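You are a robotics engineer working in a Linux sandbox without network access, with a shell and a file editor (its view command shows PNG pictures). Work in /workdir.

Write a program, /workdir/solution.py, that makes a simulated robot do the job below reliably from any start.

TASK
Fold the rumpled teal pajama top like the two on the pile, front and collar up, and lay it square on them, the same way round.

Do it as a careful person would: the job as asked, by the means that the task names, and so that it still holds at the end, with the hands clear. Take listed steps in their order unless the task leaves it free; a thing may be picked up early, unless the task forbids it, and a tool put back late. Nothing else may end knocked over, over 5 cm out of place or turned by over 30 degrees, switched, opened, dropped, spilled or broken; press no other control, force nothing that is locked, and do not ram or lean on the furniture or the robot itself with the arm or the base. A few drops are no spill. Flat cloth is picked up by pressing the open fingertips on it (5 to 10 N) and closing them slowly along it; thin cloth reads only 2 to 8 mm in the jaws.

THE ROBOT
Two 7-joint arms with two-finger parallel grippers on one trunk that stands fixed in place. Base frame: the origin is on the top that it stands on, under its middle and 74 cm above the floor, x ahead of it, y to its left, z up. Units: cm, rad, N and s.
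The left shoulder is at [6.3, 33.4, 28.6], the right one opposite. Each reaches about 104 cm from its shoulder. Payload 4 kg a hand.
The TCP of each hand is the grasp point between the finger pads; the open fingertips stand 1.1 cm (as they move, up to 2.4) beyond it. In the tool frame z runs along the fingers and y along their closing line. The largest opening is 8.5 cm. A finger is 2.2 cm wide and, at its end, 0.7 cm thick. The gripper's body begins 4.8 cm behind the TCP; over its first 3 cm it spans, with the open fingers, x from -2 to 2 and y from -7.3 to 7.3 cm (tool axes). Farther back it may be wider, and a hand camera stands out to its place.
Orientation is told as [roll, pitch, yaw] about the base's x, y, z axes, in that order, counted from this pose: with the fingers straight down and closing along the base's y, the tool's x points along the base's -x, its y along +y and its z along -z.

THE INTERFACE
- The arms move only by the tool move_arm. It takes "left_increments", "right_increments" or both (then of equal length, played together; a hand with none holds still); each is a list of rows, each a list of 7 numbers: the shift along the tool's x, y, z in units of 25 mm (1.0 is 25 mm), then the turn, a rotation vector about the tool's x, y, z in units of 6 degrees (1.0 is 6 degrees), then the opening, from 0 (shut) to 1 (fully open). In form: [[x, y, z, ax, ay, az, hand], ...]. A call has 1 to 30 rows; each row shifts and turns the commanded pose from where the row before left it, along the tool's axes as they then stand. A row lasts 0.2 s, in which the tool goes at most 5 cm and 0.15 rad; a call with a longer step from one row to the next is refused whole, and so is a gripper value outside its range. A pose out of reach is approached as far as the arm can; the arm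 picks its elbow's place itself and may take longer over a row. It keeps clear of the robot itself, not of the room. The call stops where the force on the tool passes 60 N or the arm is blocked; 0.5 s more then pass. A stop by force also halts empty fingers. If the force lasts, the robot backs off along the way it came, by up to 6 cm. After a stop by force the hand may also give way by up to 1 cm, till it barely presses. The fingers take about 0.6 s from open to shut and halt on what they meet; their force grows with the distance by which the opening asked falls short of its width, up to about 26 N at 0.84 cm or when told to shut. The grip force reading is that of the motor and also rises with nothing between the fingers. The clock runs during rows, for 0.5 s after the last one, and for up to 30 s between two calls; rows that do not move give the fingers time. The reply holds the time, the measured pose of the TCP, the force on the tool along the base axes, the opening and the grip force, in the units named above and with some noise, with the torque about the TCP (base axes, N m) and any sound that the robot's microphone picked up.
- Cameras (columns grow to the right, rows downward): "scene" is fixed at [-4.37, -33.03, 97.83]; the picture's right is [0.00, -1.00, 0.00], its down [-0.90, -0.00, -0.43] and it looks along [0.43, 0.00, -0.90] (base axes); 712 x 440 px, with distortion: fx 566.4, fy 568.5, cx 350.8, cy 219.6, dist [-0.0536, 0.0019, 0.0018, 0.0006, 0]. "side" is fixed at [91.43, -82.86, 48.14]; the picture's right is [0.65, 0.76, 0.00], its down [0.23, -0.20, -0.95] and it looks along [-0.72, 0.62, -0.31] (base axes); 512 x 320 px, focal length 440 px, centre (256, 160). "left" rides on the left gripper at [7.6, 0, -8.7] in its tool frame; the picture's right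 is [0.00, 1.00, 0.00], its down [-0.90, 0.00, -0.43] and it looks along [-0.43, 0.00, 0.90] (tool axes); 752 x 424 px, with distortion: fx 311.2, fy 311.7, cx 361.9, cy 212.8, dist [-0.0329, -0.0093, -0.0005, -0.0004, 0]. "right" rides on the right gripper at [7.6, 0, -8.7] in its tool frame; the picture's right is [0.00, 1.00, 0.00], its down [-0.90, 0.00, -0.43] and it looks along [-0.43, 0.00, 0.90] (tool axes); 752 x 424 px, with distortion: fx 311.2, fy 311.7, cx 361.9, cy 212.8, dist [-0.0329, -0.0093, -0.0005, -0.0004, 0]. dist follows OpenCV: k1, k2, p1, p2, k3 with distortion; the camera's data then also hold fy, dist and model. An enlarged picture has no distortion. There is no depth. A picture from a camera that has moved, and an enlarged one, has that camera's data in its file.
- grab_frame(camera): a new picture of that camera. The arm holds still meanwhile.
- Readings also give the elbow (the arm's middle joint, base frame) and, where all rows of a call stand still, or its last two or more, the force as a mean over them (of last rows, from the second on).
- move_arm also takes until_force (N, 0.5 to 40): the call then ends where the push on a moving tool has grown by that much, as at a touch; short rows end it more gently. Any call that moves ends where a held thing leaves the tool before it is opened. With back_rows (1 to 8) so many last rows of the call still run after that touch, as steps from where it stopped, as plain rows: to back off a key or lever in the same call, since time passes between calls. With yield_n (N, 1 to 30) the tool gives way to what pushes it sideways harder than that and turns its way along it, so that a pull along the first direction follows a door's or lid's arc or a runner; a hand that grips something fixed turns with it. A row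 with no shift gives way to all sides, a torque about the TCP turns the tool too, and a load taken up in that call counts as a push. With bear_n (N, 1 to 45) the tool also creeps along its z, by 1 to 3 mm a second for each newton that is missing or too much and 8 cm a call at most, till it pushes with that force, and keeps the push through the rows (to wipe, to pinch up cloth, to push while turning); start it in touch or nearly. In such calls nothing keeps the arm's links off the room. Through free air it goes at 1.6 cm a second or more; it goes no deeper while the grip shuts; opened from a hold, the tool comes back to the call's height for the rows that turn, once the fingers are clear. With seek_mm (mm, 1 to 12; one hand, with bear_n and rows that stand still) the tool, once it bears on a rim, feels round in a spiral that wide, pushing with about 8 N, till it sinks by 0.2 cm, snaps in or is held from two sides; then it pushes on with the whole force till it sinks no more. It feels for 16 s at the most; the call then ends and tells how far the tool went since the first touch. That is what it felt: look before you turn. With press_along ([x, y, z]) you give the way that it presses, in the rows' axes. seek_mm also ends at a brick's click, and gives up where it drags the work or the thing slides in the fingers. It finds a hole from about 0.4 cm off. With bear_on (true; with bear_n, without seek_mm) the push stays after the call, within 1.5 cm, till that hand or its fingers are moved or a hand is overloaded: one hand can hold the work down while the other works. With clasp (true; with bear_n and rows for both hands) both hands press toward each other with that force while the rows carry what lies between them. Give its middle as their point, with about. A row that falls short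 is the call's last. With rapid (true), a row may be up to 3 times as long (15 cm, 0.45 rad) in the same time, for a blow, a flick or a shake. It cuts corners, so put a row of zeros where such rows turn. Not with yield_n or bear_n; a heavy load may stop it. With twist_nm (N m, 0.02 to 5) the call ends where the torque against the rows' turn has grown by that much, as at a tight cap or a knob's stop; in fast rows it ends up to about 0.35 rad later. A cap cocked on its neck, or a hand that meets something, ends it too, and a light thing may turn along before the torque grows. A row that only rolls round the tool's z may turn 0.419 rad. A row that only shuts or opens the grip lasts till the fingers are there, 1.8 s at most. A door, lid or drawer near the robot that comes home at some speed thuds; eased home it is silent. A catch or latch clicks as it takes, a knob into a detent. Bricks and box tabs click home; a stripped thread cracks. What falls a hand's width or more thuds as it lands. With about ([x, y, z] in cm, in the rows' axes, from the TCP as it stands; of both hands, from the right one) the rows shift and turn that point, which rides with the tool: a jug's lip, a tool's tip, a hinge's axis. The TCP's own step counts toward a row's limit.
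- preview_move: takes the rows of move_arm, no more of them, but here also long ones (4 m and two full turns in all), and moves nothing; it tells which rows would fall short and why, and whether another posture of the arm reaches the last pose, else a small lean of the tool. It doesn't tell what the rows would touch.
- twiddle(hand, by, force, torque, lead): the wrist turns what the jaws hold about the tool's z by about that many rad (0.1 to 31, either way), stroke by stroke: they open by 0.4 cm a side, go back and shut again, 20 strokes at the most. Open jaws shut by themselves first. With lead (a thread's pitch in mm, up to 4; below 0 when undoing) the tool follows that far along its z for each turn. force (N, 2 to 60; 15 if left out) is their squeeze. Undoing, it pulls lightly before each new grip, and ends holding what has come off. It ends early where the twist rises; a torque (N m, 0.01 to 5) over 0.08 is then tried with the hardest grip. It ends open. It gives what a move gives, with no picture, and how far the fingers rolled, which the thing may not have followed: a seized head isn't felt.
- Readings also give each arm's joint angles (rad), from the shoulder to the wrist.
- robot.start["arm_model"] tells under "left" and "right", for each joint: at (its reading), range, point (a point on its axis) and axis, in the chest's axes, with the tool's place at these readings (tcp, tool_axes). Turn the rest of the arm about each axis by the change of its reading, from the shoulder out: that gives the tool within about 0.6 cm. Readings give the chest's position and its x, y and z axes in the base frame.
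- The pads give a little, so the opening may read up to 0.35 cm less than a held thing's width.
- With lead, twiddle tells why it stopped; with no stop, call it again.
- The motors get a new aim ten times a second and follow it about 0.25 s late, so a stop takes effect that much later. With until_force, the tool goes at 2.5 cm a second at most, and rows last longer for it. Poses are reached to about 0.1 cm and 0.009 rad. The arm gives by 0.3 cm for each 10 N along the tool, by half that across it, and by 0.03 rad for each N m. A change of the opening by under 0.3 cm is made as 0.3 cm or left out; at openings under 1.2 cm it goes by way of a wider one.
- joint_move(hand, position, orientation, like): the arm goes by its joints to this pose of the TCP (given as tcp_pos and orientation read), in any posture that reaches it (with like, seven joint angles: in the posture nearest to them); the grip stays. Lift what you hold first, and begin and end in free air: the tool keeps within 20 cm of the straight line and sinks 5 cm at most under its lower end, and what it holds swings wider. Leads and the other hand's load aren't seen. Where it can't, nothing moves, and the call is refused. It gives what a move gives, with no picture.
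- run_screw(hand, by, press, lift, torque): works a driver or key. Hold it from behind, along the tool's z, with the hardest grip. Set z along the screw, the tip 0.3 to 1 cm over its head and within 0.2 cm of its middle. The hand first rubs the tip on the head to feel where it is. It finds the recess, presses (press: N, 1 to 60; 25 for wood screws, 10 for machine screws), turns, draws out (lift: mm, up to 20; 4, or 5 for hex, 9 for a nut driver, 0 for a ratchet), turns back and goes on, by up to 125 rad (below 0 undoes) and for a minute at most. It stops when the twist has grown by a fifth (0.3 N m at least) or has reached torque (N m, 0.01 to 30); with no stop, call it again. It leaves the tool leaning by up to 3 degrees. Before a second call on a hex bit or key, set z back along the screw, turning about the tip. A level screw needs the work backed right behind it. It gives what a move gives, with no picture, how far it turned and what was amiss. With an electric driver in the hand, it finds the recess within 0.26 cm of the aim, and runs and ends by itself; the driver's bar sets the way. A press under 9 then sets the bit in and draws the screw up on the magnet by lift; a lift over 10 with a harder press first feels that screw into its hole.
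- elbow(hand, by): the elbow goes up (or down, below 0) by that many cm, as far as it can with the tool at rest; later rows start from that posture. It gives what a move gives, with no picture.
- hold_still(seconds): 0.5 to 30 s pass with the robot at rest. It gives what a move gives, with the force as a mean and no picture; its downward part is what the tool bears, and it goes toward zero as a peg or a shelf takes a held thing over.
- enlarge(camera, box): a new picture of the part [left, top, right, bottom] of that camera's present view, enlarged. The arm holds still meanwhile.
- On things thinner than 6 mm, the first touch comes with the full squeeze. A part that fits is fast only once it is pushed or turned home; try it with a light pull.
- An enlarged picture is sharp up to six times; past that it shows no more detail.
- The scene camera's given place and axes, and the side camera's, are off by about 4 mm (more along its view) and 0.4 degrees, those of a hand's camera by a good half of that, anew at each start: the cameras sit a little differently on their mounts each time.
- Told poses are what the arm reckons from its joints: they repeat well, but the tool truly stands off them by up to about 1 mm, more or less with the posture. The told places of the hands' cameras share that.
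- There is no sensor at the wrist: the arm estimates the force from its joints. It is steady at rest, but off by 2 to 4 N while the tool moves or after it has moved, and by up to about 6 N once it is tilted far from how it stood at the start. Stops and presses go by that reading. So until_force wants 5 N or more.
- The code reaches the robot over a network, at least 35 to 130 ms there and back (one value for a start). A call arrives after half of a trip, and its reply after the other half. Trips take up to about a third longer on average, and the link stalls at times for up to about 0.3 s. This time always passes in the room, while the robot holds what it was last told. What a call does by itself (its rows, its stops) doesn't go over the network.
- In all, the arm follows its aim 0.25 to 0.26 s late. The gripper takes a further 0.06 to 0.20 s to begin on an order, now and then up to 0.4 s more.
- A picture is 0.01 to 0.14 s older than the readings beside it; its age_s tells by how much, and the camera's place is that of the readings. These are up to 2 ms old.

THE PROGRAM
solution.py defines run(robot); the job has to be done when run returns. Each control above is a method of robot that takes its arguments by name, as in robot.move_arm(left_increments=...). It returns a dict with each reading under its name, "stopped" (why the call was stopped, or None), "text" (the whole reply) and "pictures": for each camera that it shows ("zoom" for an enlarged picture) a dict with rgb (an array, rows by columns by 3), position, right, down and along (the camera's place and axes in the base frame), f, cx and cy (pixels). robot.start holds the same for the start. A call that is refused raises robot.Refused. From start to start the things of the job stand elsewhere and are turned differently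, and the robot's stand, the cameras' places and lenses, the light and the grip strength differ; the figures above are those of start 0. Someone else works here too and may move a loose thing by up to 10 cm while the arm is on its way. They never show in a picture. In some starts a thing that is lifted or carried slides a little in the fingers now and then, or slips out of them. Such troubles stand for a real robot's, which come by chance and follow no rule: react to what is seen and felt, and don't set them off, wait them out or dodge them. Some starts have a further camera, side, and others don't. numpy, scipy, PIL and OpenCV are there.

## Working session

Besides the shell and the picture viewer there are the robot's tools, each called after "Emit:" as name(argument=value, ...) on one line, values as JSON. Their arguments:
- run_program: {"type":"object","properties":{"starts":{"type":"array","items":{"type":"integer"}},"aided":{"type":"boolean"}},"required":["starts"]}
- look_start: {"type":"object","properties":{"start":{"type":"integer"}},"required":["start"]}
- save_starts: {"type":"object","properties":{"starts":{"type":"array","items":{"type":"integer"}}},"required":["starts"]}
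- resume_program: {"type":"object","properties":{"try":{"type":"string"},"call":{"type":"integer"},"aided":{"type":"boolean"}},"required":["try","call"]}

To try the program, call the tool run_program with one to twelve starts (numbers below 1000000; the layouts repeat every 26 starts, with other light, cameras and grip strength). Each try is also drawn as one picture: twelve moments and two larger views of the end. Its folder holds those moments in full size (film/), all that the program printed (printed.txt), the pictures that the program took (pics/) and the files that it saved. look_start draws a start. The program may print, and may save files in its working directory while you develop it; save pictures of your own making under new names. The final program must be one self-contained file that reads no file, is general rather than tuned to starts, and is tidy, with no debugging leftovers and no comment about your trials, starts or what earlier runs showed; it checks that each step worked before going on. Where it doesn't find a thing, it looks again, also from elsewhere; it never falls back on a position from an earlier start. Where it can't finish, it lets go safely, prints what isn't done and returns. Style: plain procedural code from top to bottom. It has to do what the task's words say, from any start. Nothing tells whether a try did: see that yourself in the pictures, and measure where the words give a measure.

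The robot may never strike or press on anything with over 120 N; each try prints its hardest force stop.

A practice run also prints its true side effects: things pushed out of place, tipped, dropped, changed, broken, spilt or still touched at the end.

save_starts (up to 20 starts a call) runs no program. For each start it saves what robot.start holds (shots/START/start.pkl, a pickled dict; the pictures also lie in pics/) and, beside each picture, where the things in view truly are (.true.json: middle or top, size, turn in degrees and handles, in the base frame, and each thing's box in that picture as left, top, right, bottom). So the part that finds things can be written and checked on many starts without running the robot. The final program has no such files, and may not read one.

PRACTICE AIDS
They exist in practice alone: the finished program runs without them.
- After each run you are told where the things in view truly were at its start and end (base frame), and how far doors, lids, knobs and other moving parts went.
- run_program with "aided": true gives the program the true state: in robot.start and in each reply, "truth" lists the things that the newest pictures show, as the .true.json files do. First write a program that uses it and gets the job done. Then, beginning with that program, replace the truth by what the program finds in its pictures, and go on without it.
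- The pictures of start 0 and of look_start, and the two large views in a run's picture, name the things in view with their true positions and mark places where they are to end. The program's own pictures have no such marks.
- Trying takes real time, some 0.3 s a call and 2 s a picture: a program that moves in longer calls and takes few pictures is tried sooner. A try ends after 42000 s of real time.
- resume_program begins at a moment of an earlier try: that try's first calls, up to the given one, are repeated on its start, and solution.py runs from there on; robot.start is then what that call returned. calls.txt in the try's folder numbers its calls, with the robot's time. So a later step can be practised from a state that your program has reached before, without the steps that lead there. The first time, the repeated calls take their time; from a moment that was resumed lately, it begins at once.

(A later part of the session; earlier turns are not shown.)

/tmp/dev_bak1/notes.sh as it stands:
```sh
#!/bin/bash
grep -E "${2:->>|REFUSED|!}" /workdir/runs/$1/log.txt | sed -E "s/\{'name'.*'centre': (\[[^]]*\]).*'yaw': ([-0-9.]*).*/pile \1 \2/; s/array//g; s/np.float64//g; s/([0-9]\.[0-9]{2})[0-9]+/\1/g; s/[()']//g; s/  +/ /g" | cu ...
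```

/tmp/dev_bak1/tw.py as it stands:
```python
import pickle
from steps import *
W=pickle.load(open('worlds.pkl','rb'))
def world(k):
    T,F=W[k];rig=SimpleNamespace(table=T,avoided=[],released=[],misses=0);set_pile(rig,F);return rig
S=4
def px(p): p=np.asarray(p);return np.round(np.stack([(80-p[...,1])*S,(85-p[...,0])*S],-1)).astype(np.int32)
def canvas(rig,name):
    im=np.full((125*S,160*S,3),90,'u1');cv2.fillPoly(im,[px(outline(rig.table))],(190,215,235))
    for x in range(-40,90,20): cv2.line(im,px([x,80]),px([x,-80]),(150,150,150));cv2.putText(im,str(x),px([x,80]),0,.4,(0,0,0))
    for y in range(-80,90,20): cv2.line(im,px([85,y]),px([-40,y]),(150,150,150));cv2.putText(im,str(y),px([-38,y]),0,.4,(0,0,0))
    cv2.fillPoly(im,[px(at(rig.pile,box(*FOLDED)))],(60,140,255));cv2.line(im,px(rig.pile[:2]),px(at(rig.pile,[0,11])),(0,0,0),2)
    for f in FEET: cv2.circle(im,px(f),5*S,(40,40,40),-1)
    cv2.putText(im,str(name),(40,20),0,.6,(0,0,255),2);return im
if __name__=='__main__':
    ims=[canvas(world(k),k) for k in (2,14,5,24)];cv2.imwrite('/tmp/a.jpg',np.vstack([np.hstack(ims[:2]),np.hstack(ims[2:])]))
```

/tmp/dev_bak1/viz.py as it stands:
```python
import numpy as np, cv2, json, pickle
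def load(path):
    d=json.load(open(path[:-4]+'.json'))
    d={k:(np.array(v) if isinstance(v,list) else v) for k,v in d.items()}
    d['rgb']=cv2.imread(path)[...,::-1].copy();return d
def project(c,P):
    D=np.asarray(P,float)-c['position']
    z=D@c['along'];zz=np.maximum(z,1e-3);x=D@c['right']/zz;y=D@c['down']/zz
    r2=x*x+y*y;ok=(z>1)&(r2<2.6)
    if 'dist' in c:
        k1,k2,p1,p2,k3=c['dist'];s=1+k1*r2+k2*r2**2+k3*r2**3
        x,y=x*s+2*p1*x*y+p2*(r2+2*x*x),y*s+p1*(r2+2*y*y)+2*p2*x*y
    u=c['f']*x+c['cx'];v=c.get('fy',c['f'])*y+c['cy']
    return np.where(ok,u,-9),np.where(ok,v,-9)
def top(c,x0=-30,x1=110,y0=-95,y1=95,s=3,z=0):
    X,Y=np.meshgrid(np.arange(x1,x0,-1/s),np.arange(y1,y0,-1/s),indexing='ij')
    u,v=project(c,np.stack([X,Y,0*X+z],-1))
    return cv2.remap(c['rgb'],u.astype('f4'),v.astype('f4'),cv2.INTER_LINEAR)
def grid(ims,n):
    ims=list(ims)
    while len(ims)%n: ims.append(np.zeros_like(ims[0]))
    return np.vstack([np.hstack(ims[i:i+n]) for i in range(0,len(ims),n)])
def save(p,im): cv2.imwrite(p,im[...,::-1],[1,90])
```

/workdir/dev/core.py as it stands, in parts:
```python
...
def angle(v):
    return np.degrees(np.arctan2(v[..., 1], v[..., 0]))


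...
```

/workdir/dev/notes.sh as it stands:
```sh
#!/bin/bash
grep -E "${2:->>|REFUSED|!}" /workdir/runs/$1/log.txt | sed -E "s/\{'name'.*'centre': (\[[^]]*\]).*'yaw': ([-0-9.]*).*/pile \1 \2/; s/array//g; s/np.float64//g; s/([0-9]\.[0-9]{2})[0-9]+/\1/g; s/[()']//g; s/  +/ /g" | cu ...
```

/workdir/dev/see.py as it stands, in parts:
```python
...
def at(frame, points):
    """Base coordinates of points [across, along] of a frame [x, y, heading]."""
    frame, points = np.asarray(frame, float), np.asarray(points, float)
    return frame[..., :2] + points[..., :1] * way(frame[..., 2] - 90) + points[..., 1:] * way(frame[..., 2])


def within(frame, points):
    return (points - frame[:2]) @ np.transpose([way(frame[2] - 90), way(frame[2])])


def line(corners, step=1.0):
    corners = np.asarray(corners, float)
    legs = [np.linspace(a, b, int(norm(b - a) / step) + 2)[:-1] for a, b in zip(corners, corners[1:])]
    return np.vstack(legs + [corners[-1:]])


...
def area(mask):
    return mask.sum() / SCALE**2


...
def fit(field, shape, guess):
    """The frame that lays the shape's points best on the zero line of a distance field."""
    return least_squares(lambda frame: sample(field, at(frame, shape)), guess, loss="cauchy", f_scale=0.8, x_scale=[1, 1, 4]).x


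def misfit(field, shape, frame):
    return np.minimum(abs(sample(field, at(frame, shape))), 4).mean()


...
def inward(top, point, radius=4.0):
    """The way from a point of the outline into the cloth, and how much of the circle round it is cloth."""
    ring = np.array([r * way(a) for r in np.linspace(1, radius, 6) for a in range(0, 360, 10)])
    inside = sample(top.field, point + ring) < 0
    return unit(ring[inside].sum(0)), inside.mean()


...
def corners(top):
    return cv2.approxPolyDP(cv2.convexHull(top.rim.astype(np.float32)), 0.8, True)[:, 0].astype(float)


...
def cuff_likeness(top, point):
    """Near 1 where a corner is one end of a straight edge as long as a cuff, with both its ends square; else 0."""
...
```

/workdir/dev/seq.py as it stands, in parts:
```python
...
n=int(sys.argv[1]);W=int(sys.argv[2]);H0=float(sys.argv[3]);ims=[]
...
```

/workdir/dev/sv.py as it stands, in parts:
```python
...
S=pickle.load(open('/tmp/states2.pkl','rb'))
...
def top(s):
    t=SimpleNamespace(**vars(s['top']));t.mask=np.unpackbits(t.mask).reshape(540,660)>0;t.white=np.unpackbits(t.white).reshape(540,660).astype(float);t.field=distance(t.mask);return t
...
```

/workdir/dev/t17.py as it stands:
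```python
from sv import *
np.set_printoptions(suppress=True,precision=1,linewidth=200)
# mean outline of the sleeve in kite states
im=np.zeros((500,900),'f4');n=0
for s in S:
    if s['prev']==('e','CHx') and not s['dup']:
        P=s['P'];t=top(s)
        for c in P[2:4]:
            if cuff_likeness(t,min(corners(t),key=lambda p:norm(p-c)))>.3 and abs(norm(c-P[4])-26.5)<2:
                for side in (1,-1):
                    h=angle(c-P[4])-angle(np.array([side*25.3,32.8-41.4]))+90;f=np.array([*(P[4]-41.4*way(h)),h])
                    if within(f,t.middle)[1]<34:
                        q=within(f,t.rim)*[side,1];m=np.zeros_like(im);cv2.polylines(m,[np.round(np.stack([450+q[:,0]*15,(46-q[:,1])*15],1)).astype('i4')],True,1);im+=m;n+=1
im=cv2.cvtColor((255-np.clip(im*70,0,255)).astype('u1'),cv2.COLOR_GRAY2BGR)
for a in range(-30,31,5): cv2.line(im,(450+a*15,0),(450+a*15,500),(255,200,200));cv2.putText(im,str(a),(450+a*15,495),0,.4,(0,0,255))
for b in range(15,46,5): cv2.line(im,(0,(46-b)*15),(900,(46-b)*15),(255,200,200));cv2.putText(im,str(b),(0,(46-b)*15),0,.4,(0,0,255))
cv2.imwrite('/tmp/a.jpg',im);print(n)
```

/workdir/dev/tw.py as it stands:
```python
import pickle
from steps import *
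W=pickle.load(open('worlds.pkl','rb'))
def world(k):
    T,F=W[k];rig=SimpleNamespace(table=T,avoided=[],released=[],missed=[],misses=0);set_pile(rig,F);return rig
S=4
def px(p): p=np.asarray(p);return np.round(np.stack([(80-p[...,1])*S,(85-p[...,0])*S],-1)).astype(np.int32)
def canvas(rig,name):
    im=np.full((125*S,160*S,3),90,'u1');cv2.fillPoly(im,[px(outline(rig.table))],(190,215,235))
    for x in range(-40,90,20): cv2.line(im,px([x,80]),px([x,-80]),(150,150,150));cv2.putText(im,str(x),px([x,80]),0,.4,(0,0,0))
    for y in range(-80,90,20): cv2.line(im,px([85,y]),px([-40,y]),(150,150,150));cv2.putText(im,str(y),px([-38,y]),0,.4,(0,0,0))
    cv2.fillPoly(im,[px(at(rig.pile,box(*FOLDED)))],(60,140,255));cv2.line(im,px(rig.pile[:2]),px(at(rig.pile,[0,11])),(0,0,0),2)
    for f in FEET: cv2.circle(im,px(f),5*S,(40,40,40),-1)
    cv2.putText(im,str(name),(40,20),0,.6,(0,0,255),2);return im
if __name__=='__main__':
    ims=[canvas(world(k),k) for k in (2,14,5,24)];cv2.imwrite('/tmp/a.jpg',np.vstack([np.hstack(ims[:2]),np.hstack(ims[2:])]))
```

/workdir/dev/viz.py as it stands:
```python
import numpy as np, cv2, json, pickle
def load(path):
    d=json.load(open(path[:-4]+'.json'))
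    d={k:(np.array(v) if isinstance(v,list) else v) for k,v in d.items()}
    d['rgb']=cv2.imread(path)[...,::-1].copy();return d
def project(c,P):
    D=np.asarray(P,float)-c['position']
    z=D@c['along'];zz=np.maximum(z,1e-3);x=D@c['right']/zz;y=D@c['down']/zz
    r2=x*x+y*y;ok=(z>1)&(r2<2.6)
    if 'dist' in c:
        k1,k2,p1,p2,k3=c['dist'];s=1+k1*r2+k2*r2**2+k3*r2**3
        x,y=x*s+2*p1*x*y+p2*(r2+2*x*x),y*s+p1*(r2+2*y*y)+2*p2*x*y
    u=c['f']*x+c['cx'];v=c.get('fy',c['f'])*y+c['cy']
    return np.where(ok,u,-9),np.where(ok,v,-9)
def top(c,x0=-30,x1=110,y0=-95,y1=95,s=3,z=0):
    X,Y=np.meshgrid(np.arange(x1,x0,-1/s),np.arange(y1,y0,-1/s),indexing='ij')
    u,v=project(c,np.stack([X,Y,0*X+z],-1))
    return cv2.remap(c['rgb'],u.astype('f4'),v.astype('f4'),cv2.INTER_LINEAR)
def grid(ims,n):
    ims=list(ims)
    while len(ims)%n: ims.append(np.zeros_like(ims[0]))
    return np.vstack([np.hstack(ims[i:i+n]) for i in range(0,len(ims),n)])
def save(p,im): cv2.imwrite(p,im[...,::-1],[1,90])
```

View /tmp/a.jpg

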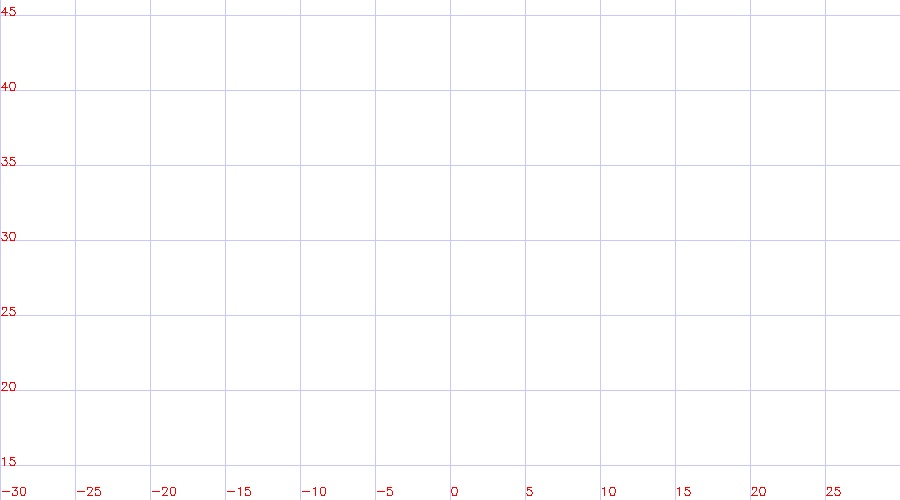

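```bash
cd /workdir/dev; python3 - <<'E'
from sv import *
o=[]
for s in S:
    if s['prev']==('e','CHx') and not s['dup']:
        P=s['P'];t=top(s)
        o.append(' '.join('%.1f/%.0f'%(cuff_likeness(t,min(corners(t),key=lambda p:norm(p-c))),norm(c-P[4])) for c in P[2:4]))
print(' | '.join(o))
E
sed -i 's/if cuff_likeness.*:$/if abs(norm(c-P[4])-26.5)<2.5 and min(norm(c-q) for q in P[:2])<25:/' t17.py; python3 t17.py
```

```text
0.0/24 0.0/26 | 0.0/24 0.0/26 | 0.0/25 0.0/25 | 0.0/23 0.0/26 | 0.0/26 0.0/22 | 0.0/24 0.0/15 | 0.0/17 0.5/8 | 0.0/18 0.8/8 | 0.0/26 0.0/17 | 0.0/23 0.0/25 | 0.4/5 0.0/23 | 0.2/10 0.0/24 | 0.4/13 0.0/24 | 0.7/13 0.0/26 | 0.4/10 0.0/24 | 0.0/26 0.0/26 | 0.0/26 0.0/26 | 0.0/24 0.0/26 | 0.0/25 0.0/26 | 0.0/23 0.0/26 | 0.0/10 0.0/13 | 0.0/26 0.0/22 | 0.0/25 0.0/26 | 0.0/26 0.0/23 | 0.0/23 0.0/26 | 0.4/4 0.0/16 | 0.0/26 0.0/23 | 0.0/26 0.0/25 | 0.0/23 0.0/26 | 0.0/23 0.0/26 | 0.0/25 0.0/26 | 0.0/24 0.0/26 | 0.0/26 0.0/23 | 0.0/22 0.0/23 | 0.0/26 0.0/24 | 0.0/26 0.0/26 | 0.1/20 0.0/26 | 0.0/23 0.0/26 | 0.0/16 0.0/6 | 0.0/25 0.0/22 | 0.0/24 0.0/26 | 0.0/24 0.0/27 | 0.0/22 0.0/25 | 0.0/22 0.0/25 | 0.0/26 0.0/24 | 0.0/26 0.0/24 | 0.0/20 0.0/25 | 0.1/24 0.0/24 | 0.0/24 0.0/26 | 0.0/24 0.0/26 | 0.0/23 0.0/26 | 0.0/15 0.0/26 | 0.0/23 0.0/26 | 0.0/26 0.0/24 | 0.0/20 0.0/26 | 0.0/25 0.0/24 | 0.0/26 0.0/25 | 0.0/12 0.0/11 | 0.0/25 0.0/26 | 0.0/16 0.2/2 | 0.0/26 0.0/23 | 0.0/5 0.0/18 | 0.0/21 0.0/24
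45
```

View /tmp/a.jpg

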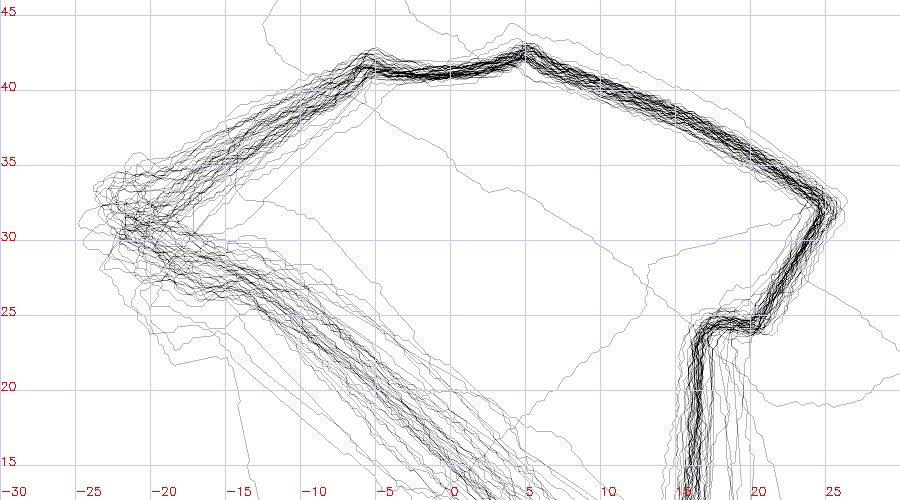

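```bash
cd /workdir/dev; cat > t18.py <<'E'
from sv import *
from multiprocessing import Pool
np.set_printoptions(suppress=True,precision=1,linewidth=200)
def match(top, edges, anchors):
    best = np.inf, None, 0
    for side in (1, -1):
        shape, (a, b) = line(edges) * [side, 1], np.multiply(anchors, [side, 1])
        for p, q in permutations(corners(top), 2):
            heading = angle(q - p) - angle(b - a) + 90
            frame = np.array([*((p + q) / 2 - at([0, 0, heading], (a + b) / 2)), heading])
            if abs(norm(q - p) - norm(b - a)) < 5 and 9 < within(frame, top.middle)[1] < 36:
                frame = fit(top.field, shape, frame)
                best = min(best, (misfit(top.field, shape, frame), frame, side), key=lambda x: x[0])
    return best
def one(i):
    s=S[i];t=top(s);P=s['P']
    m,f,side=match(t,[(18.5,24.5),(20.5,24.2),(25.3,32.6),(14,38.4),(5.3,42.5),(0,41.3),(-5.3,41.8),(-9,39.5)],[(25.3,32.6),(5.3,42.5)])
    k=(m,False,0,0)
    if f is not None:
        e=[t.rim[np.argmax(within(f,t.rim)@[sd,.7])] for sd in (side,-side)]
        k=(m,norm(at(f,[0,41.4])-P[4])<3,min(max(norm(e[0]-P[2+j]),norm(e[1]-P[3-j])) for j in (0,1)),norm(e[0]-e[1]))
    m,f,side=match(t,[(15.8,12),(15.4,0),(-14,0)],[(15.4,0),(-14.5,0)])
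    h=(m,False,0,0)
    if f is not None:
        e=at(f,[(15.4,0),(-15.4,0)]);q=within(f,t.rim)*[side,1]
        h=(m,min(max(norm(e[0]-P[j]),norm(e[1]-P[1-j])) for j in (0,1))<4.5,q[:,1].min(),q[q[:,1]<4,0].min())
    return i,area(t.mask),k,h
I=[i for i,s in enumerate(S) if not s['dup'] and s['hem'] is None]
R=Pool(2).map(one,I);print(len(R))
print('kite');print(' | '.join('%.2f %s %.0f %.0f'%(k[0],'ok' if k[1] else 'NO',k[2],k[3]) for i,a,k,h in sorted(R,key=lambda r:r[2][0])[:100]))
print('hem');print(' | '.join('%.2f %s %.0f %.0f a%.0f'%(h[0],'ok' if h[1] else 'NO',h[2],h[3],a/100) for i,a,k,h in sorted([r for r in R if r[2][0]>.45],key=lambda r:r[3][0])[:70]))
E
time python3 t18.py
```

```text
458
kite
0.13 ok 1 48 | 0.14 ok 1 49 | 0.14 ok 7 40 | 0.14 ok 2 48 | 0.15 ok 1 46 | 0.15 ok 1 49 | 0.16 ok 5 45 | 0.16 ok 2 49 | 0.17 ok 1 46 | 0.17 ok 2 47 | 0.17 ok 1 49 | 0.17 ok 2 48 | 0.17 ok 2 46 | 0.17 ok 12 36 | 0.17 ok 1 48 | 0.18 ok 1 46 | 0.18 ok 2 48 | 0.18 ok 2 48 | 0.18 ok 1 48 | 0.19 ok 2 49 | 0.19 ok 2 47 | 0.19 ok 2 45 | 0.19 ok 1 43 | 0.20 ok 1 45 | 0.20 ok 1 47 | 0.20 ok 1 49 | 0.20 ok 3 49 | 0.20 ok 4 45 | 0.21 ok 4 42 | 0.22 ok 1 47 | 0.22 ok 5 44 | 0.22 ok 2 49 | 0.22 ok 3 41 | 0.22 ok 1 47 | 0.23 ok 2 44 | 0.23 ok 1 46 | 0.23 ok 1 46 | 0.23 ok 2 43 | 0.24 ok 2 49 | 0.24 ok 2 48 | 0.24 ok 1 47 | 0.24 ok 18 34 | 0.25 ok 1 48 | 0.25 ok 5 41 | 0.26 ok 1 49 | 0.26 ok 1 43 | 0.26 ok 1 47 | 0.27 ok 4 42 | 0.27 ok 8 37 | 0.27 ok 1 47 | 0.27 ok 1 46 | 0.27 ok 2 51 | 0.28 ok 2 49 | 0.28 NO 21 44 | 0.28 ok 1 46 | 0.28 ok 14 33 | 0.29 ok 4 36 | 0.29 ok 1 49 | 0.30 ok 0 47 | 0.33 NO 1 44 | 0.33 NO 8 39 | 0.34 ok 5 40 | 0.35 ok 4 43 | 0.35 ok 2 36 | 0.36 ok 21 32 | 0.36 NO 14 45 | 0.37 NO 20 48 | 0.38 ok 1 48 | 0.39 NO 17 35 | 0.43 ok 18 32 | 0.43 NO 6 45 | 0.43 NO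 3 45 | 0.44 NO 12 34 | 0.44 ok 2 47 | 0.44 NO 10 32 | 0.44 NO 32 47 | 0.44 NO 22 47 | 0.45 NO 11 37 | 0.45 NO 13 36 | 0.46 NO 22 45 | 0.46 NO 15 49 | 0.46 ok 4 42 | 0.46 NO 9 46 | 0.46 ok 1 46 | 0.46 NO 14 34 | 0.46 ok 11 31 | 0.46 NO 21 46 | 0.46 NO 33 39 | 0.47 ok 4 46 | 0.47 NO 27 41 | 0.48 NO 10 43 | 0.48 NO 33 46 | 0.48 NO 12 41 | 0.48 ok 9 37 | 0.48 NO 22 42 | 0.48 NO 33 41 | 0.48 NO 7 39 | 0.48 NO 16 36 | 0.48 NO 17 52 | 0.49 NO 40 42
hem
0.10 NO -0 -15 a10 | 0.11 ok -0 -16 a9 | 0.11 ok -0 -16 a9 | 0.12 ok -0 -15 a8 | 0.14 NO -3 -24 a10 | 0.14 ok -0 -16 a8 | 0.15 ok -0 -15 a9 | 0.16 ok -0 -15 a7 | 0.17 ok -1 -16 a9 | 0.17 NO -0 -15 a9 | 0.19 ok -0 -15 a8 | 0.19 ok -0 -16 a8 | 0.19 ok -1 -12 a10 | 0.20 NO -0 -15 a7 | 0.21 NO -0 -13 a8 | 0.23 ok -0 -15 a8 | 0.23 ok -0 -15 a6 | 0.24 NO -1 -21 a7 | 0.26 ok -0 -15 a8 | 0.27 ok -0 -14 a6 | 0.27 NO -1 -11 a7 | 0.27 ok -1 -14 a6 | 0.28 NO -0 -13 a8 | 0.28 NO -0 -15 a8 | 0.28 NO -0 -12 a9 | 0.28 ok -2 -12 a8 | 0.29 ok -1 -14 a5 | 0.29 NO -2 -26 a7 | 0.29 ok -0 -14 a9 | 0.29 ok -0 -16 a8 | 0.30 NO -2 -20 a8 | 0.31 NO -1 -13 a5 | 0.31 ok -1 -15 a5 | 0.31 NO -2 -20 a8 | 0.32 NO -1 -20 a8 | 0.32 ok -1 -15 a6 | 0.32 NO -2 -20 a8 | 0.33 NO -0 -12 a8 | 0.33 ok -0 -15 a8 | 0.33 ok -1 -12 a9 | 0.34 NO -0 -26 a7 | 0.35 ok -1 -14 a7 | 0.35 NO -1 -15 a9 | 0.36 NO -1 -25 a6 | 0.36 NO -2 -21 a9 | 0.37 NO -1 -20 a8 | 0.37 ok -1 -13 a6 | 0.37 NO -1 -24 a6 | 0.38 NO -6 -24 a8 | 0.39 ok -0 -13 a7 | 0.39 NO -0 -11 a8 | 0.40 NO -1 -19 a8 | 0.40 ok -1 -13 a9 | 0.40 NO -1 -16 a8 | 0.41 ok -1 -14 a9 | 0.41 NO -2 -27 a6 | 0.42 NO -1 -14 a5 | 0.42 NO -0 -22 a6 | 0.43 NO -1 -16 a7 | 0.43 NO -1 -14 a5 | 0.44 NO -1 -18 a8 | 0.44 ok -0 -15 a8 | 0.44 NO -1 -20 a7 | 0.44 NO -5 -22 a7 | 0.46 NO -6 -24 a10 | 0.46 NO -1 -13 a7 | 0.46 NO -0 -25 a7 | 0.46 NO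 -1 -23 a6 | 0.47 NO -2 -11 a8 | 0.47 ok -0 -15 a8
real	0m25.370s
user	0m49.630s
sys	0m0.126s
```

```bash
cd /workdir/dev; cat > t19.py <<'E'
from sv import *
cnt=collections.defaultdict(collections.Counter)
def lab(s,g):
    d=norm(s['P']-g,axis=1);n='HHCCN';lim=[4.5,4.5,5,5,7]
    c=[n[i] for i in np.argsort(d) if d[i]<lim[i]];return c[0] if c else ('c' if d[2:4].min()<10.5 else '?')
for s in S:
    if s['kind']=='c' and not s['dup']:
        t=top(s);C=corners(t);base=np.array([0.5*norm(c-t.middle)-25*inward(t,c)[1] for c in C]);cl=np.array([cuff_likeness(t,c) for c in C])
        first=s['before'] is None or s['before']['run']!=s['run']
        for w in (0,8): cnt[first,w][lab(s,C[np.argmax(base+w*cl)])]+=1
for k in sorted(cnt): print(k,sorted(cnt[k].items()))
E
python3 t19.py; python3 seq.py 6 280 34 056_106:STATE; bash notes.sh 056_start106 '>> lay|STATE.*misfit|CUT|MISS' | tail -28 | cut -c1-170
```

```text
(False, 0) [('?', 37), ('C', 43), ('H', 46), ('N', 13), ('c', 7)]
(False, 8) [('?', 22), ('C', 57), ('H', 38), ('N', 15), ('c', 14)]
(True, 0) [('?', 2), ('C', 12), ('N', 26)]
(True, 8) [('?', 3), ('C', 30), ('N', 7)]
>> lay {left: [49.75, 4.65]} [ 10.8 -15.8 64.5 57. ] [0] 53 turn [-65.66]
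>> lay {right: [19.71, 15.22]} [ 10.8 15.4 -64.5 57. ] [0] 53 turn [41.78]
>> lay {left: [10.98, 14.70], right: [ 23.54, -21.18]} [ 6.6 2.2 -30. 45. ] [-20.25, 20.25] 41 turn [-56.74 -41.84]
>> lay {left: [21.81, 9.93]} [ 10.8 -15.8 64.5 57. ] [0] 53 turn [71.6]
>> lay {right: [ 10.76, -14.26], left: [31.51, 27.80]} [ 46.8 -18.8 131.5 31. ] [22.25, -22.25] 41 turn [-28.28 -44.53]
>> lay {left: [63.85, -3.83], right: [21.86, -7.85]} [ 46.8 -18.8 131.5 31. ] [22.25, -22.25] 41 turn [28.2 37.64]
>> STATE mid [ 38.3 -10.54] 0.5 area 919.44 hem [ 27.54 -0.54 -42.89] misfit 0.33 1.09 reach 21.78 print False flat False False
>> lay {left: [38.02, 8.27], right: [ 18.79, -10.98]} [ 13.2 20.8 -65.5 47. ] [-13.87, 13.87] 43 turn [-22.61 -22.61]
>> CUT SHORT [True, True]
>> STATE mid [18.88 1.78] 0.5 area 1195.56 hem [ 11.3 21.33 -63.91] misfit 0.72 1.09 reach 15.98 print True flat False False
>> lay {right: [23.47, 27.39], left: [-0.77, 15.07]} [ 13.2 20.8 -65.5 47. ] [13.87, -13.87] 43 turn [-181.59 -181.59]
>> STATE mid [19.63 4.38] 0.5 area 1170.78 hem [ 11.57 22.78 -66.61] misfit 0.35 1.13 reach 15.54 print False flat False False
>> lay {left: [24.01, 28.26], right: [-0.79, 17.10]} [ 13.2 20.8 -65.5 47. ] [-13.87, 13.87] 43 turn [1.11 1.11]
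>> STATE mid [22.35 4.35] 0.5 area 1254.33 hem [ 12.81 22.73 -66.85] misfit 0.28 1.17 reach 16.17 print False flat True True
>> MISS [0.0, 0.0]
>> STATE mid [22.2 4.43] 0.5 area 1239.67 hem [ 12.99 22.72 -66.53] misfit 0.27 1.11 reach 16.17 print False flat True True
>> MISS [0.0, 0.26]
>> STATE mid [21.88 4.48] 0.5 area 1206.78 hem [ 12.87 22.68 -66.42] misfit 0.39 1.02 reach 16.05 print False flat False False
>> lay {right: [ 21.89, -16.51], left: [41.46, -0.99]} [ 37.8 -27.8 135.5 31. ] [13.73, -13.73] 41 turn [-10.42 45.6 ]
>> STATE mid [ 26.15 -19.25] 0.5 area 1052.89 hem [ 16.68 -5.16 -60. ] misfit 0.51 4.0 reach 15.94 print False flat False False
>> lay {left: [30.38, -1.69], right: [ 4.15, -10.65]} [ 13.2 20.8 -65.5 47. ] [-13.87, 13.87] 43 turn [-5.5 -5.5]
>> lay {left: [ 12.51, -14.14]} [ 10.8 -15.8 64.5 57. ] [0] 53 turn [6.95]
>> lay {right: [ 10.77, -15.33], left: [33.29, 20.28]} [ 46.8 -18.8 131.5 31. ] [22.25, -22.25] 41 turn [-7.55 -9.87]
>> STATE mid [42.46 -7.51] 0.5 area 1038.22 hem [ 32.34 4.57 -48.14] misfit 0.39 0.90 reach 21.33 print False flat False False
>> lay {left: [42.73, 13.34], right: [22.07, -4.35]} [ 13.2 20.8 -65.5 47. ] [-13.87, 13.87] 43 turn [-17.36 -17.36]
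>> STATE mid [19.21 3.07] 0.5 area 1294.78 hem [ 11.45 22.53 -67.62] misfit 0.24 0.79 reach 16.5 print False flat True True
>> lay {left: [23.95, 27.89], right: [-1.04, 17.16]} [ 13.2 20.8 -65.5 47. ] [-13.87, 13.87] 43 turn [2.12 2.12]
>> STATE mid [21.55 5.12] 0.5 area 1386.22 hem [ 11.93 24.2 -63.73] misfit 0.15 0.62 reach 19.4 print False flat True True
```

View /tmp/a.jpg

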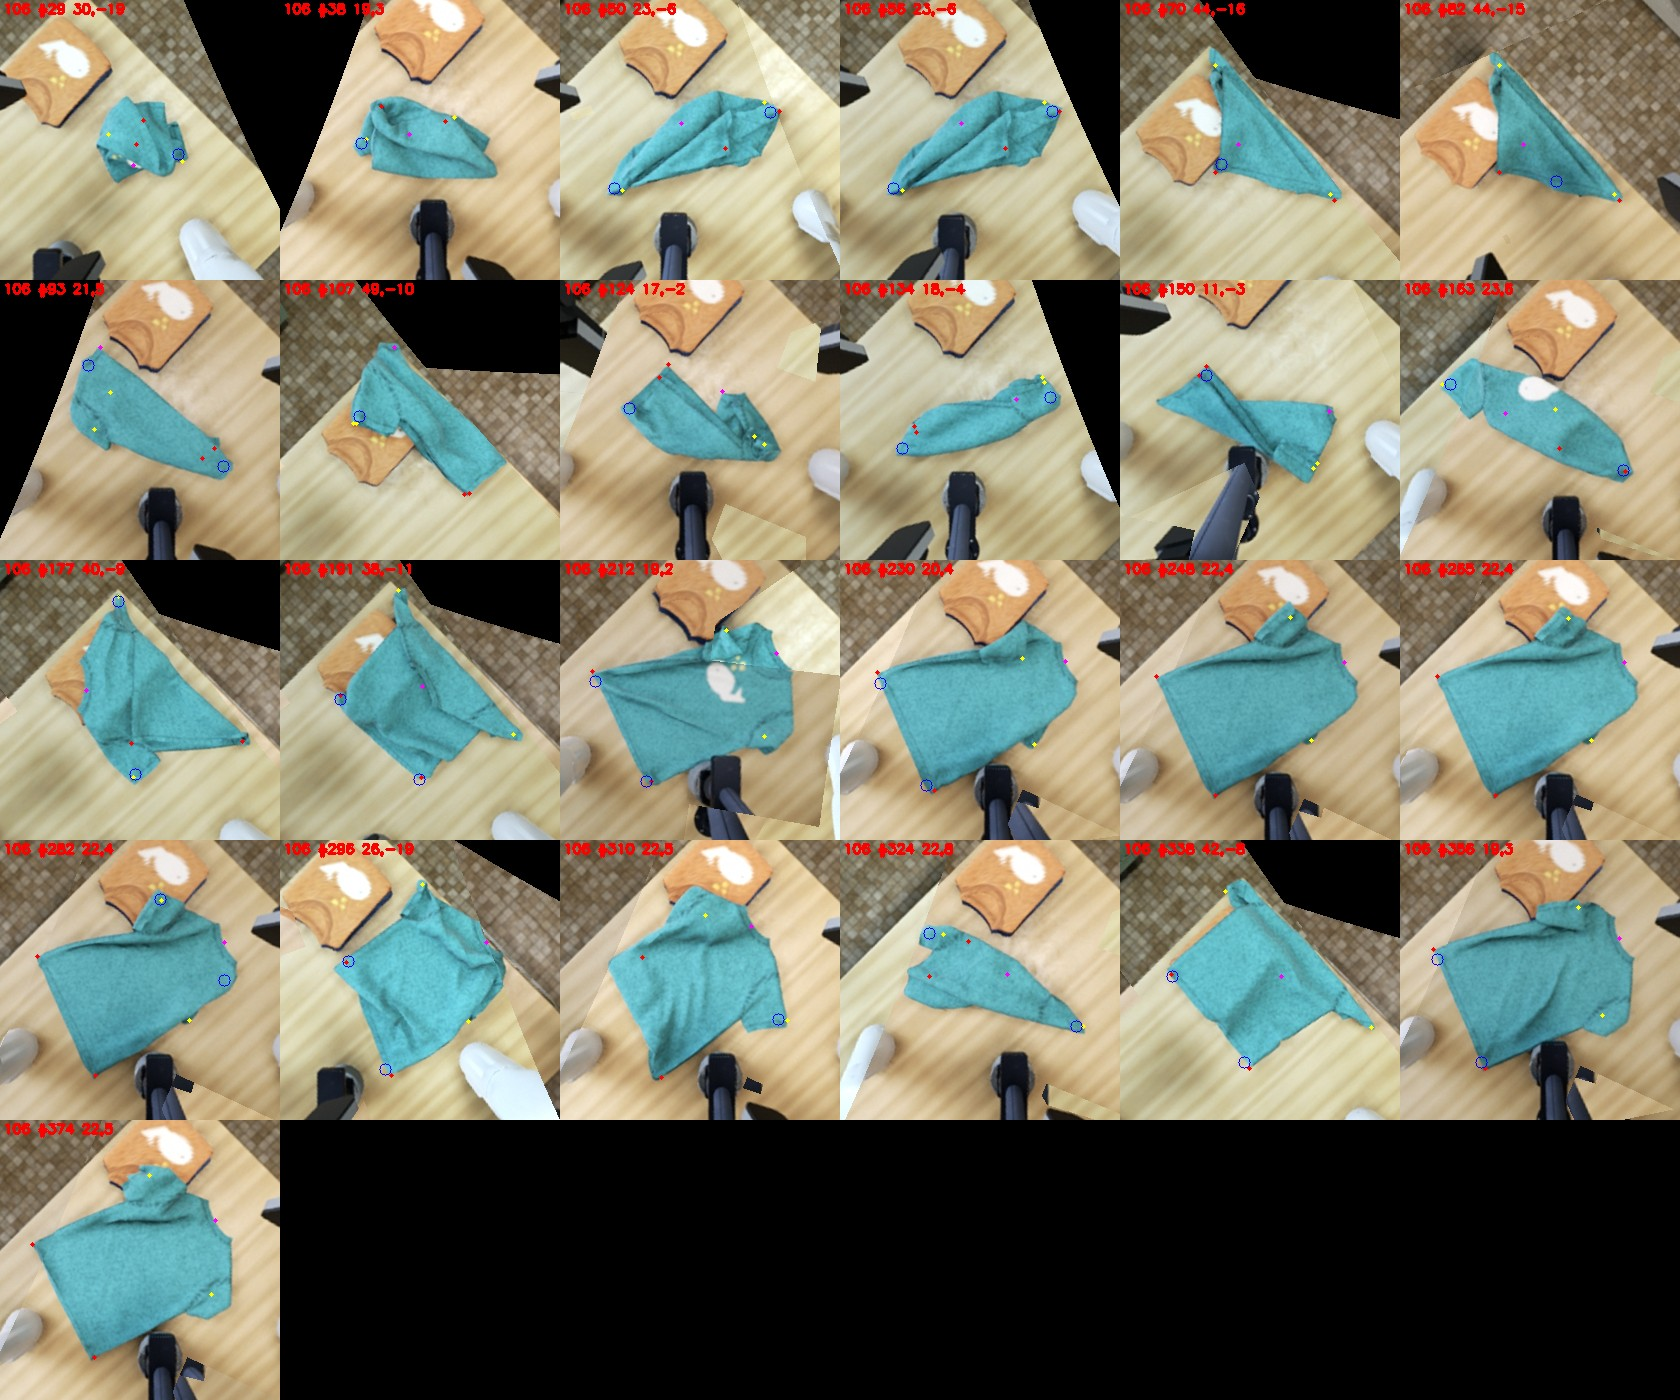

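```bash
cd /workdir/dev; python3 seq.py 7 240 30 '056_129:FOLDED|STACK' 056_127:STACK 056_116:STACK 056_124:STACK 056_128:STACK; grep -v '  !' /workdir/runs/056_start129/log.txt | awk '/>> cross/{p=1} p{print; n++} n>17{exit}' | sed -E 's/ q \[.*//' | cut -c1-130;  grep -B4 'CUT' /workdir/runs/056_start1{29,16,06,18}/log.txt | grep '#' | cut -c14-220
```

```text
>> cross 0
#178 joint_move t=645.4 (+5.4, 0 rows) real 5s 
     r [59.75, 5.03, 13.45] [ -0.  12. -68.] F [0.7, 0.2, 1.9] gap 8.52 0.0
REFUSED joint_move it found no way there; nothing moved
#179 joint_move t=649.9 (+4.5, 0 rows) real 4s 
     l [49.49, 31.36, 18.39] [  0.   9. 112.] F [0.3, -1.2, 1.1] gap 4.47 0.1
#180 move_arm t=651.3 (+1.4, 4 rows) real 1s 
     l [54.62, 18.54, 13.38] [  0.  10. 112.] F [-1.7, 4.0, 1.7] gap 4.17 0.1
#181 move_arm t=653.2 (+1.9, 6 rows) real 13s 
     l [54.65, 18.42, 2.72] [  0.  10. 112.] F [-2.3, 4.0, 6.9] gap 4.2 1.2
     r [59.98, 4.72, 2.72] [  0.  13. -69.] F [2.2, -4.1, 3.2] gap 3.99 0.8
#182 move_arm t=654.1 (+0.9, 2 rows) real 28s 
     l [52.97, 17.75, 2.92] [ -0.  10. 111.] F [1.8, 5.0, 5.8] gap 0.27 40.9
     r [58.2, 4.06, 2.92] [  1.  13. -68.] F [4.0, -3.9, 5.0] gap 0.15 40.4
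#183 move_arm t=659.5 (+5.4, 23 rows) real 81s 
     l [9.42, 0.73, 14.98] [  4.  10. 112.] F [-1.8, 5.5, -3.3] gap 4.56 0.0
     r [15.1, -12.77, 15.13] [ -9.  13. -69.] F [1.1, -6.5, 2.8] gap 4.53 0.6
#184 move_arm t=660.8 (+1.3, 3 rows) real 14s 
/056_start129/log.txt-#50 move_arm t=132.6 (+5.4, 30 rows) real 124s stopped in row 24 (right hand): the held thing left the tool; the commanded pose is now the measured one
/056_start129/log.txt-#129 move_arm t=455.2 (+4.2, 20 rows) real 110s 
/056_start129/log.txt-#334 move_arm t=1115.7 (+4.4, 30 rows) real 58s stopped in row 19 (left hand): the held thing left the tool; the commanded pose is now the measured one
/056_start106/log.txt-#197 move_arm t=658.7 (+2.9, 12 rows) real 36s 
/056_start118/log.txt-#547 move_arm t=1766.2 (+1.2, 30 rows) real 11s stopped in row 4 (left hand): the held thing left the tool; the commanded pose is now the measured one
```

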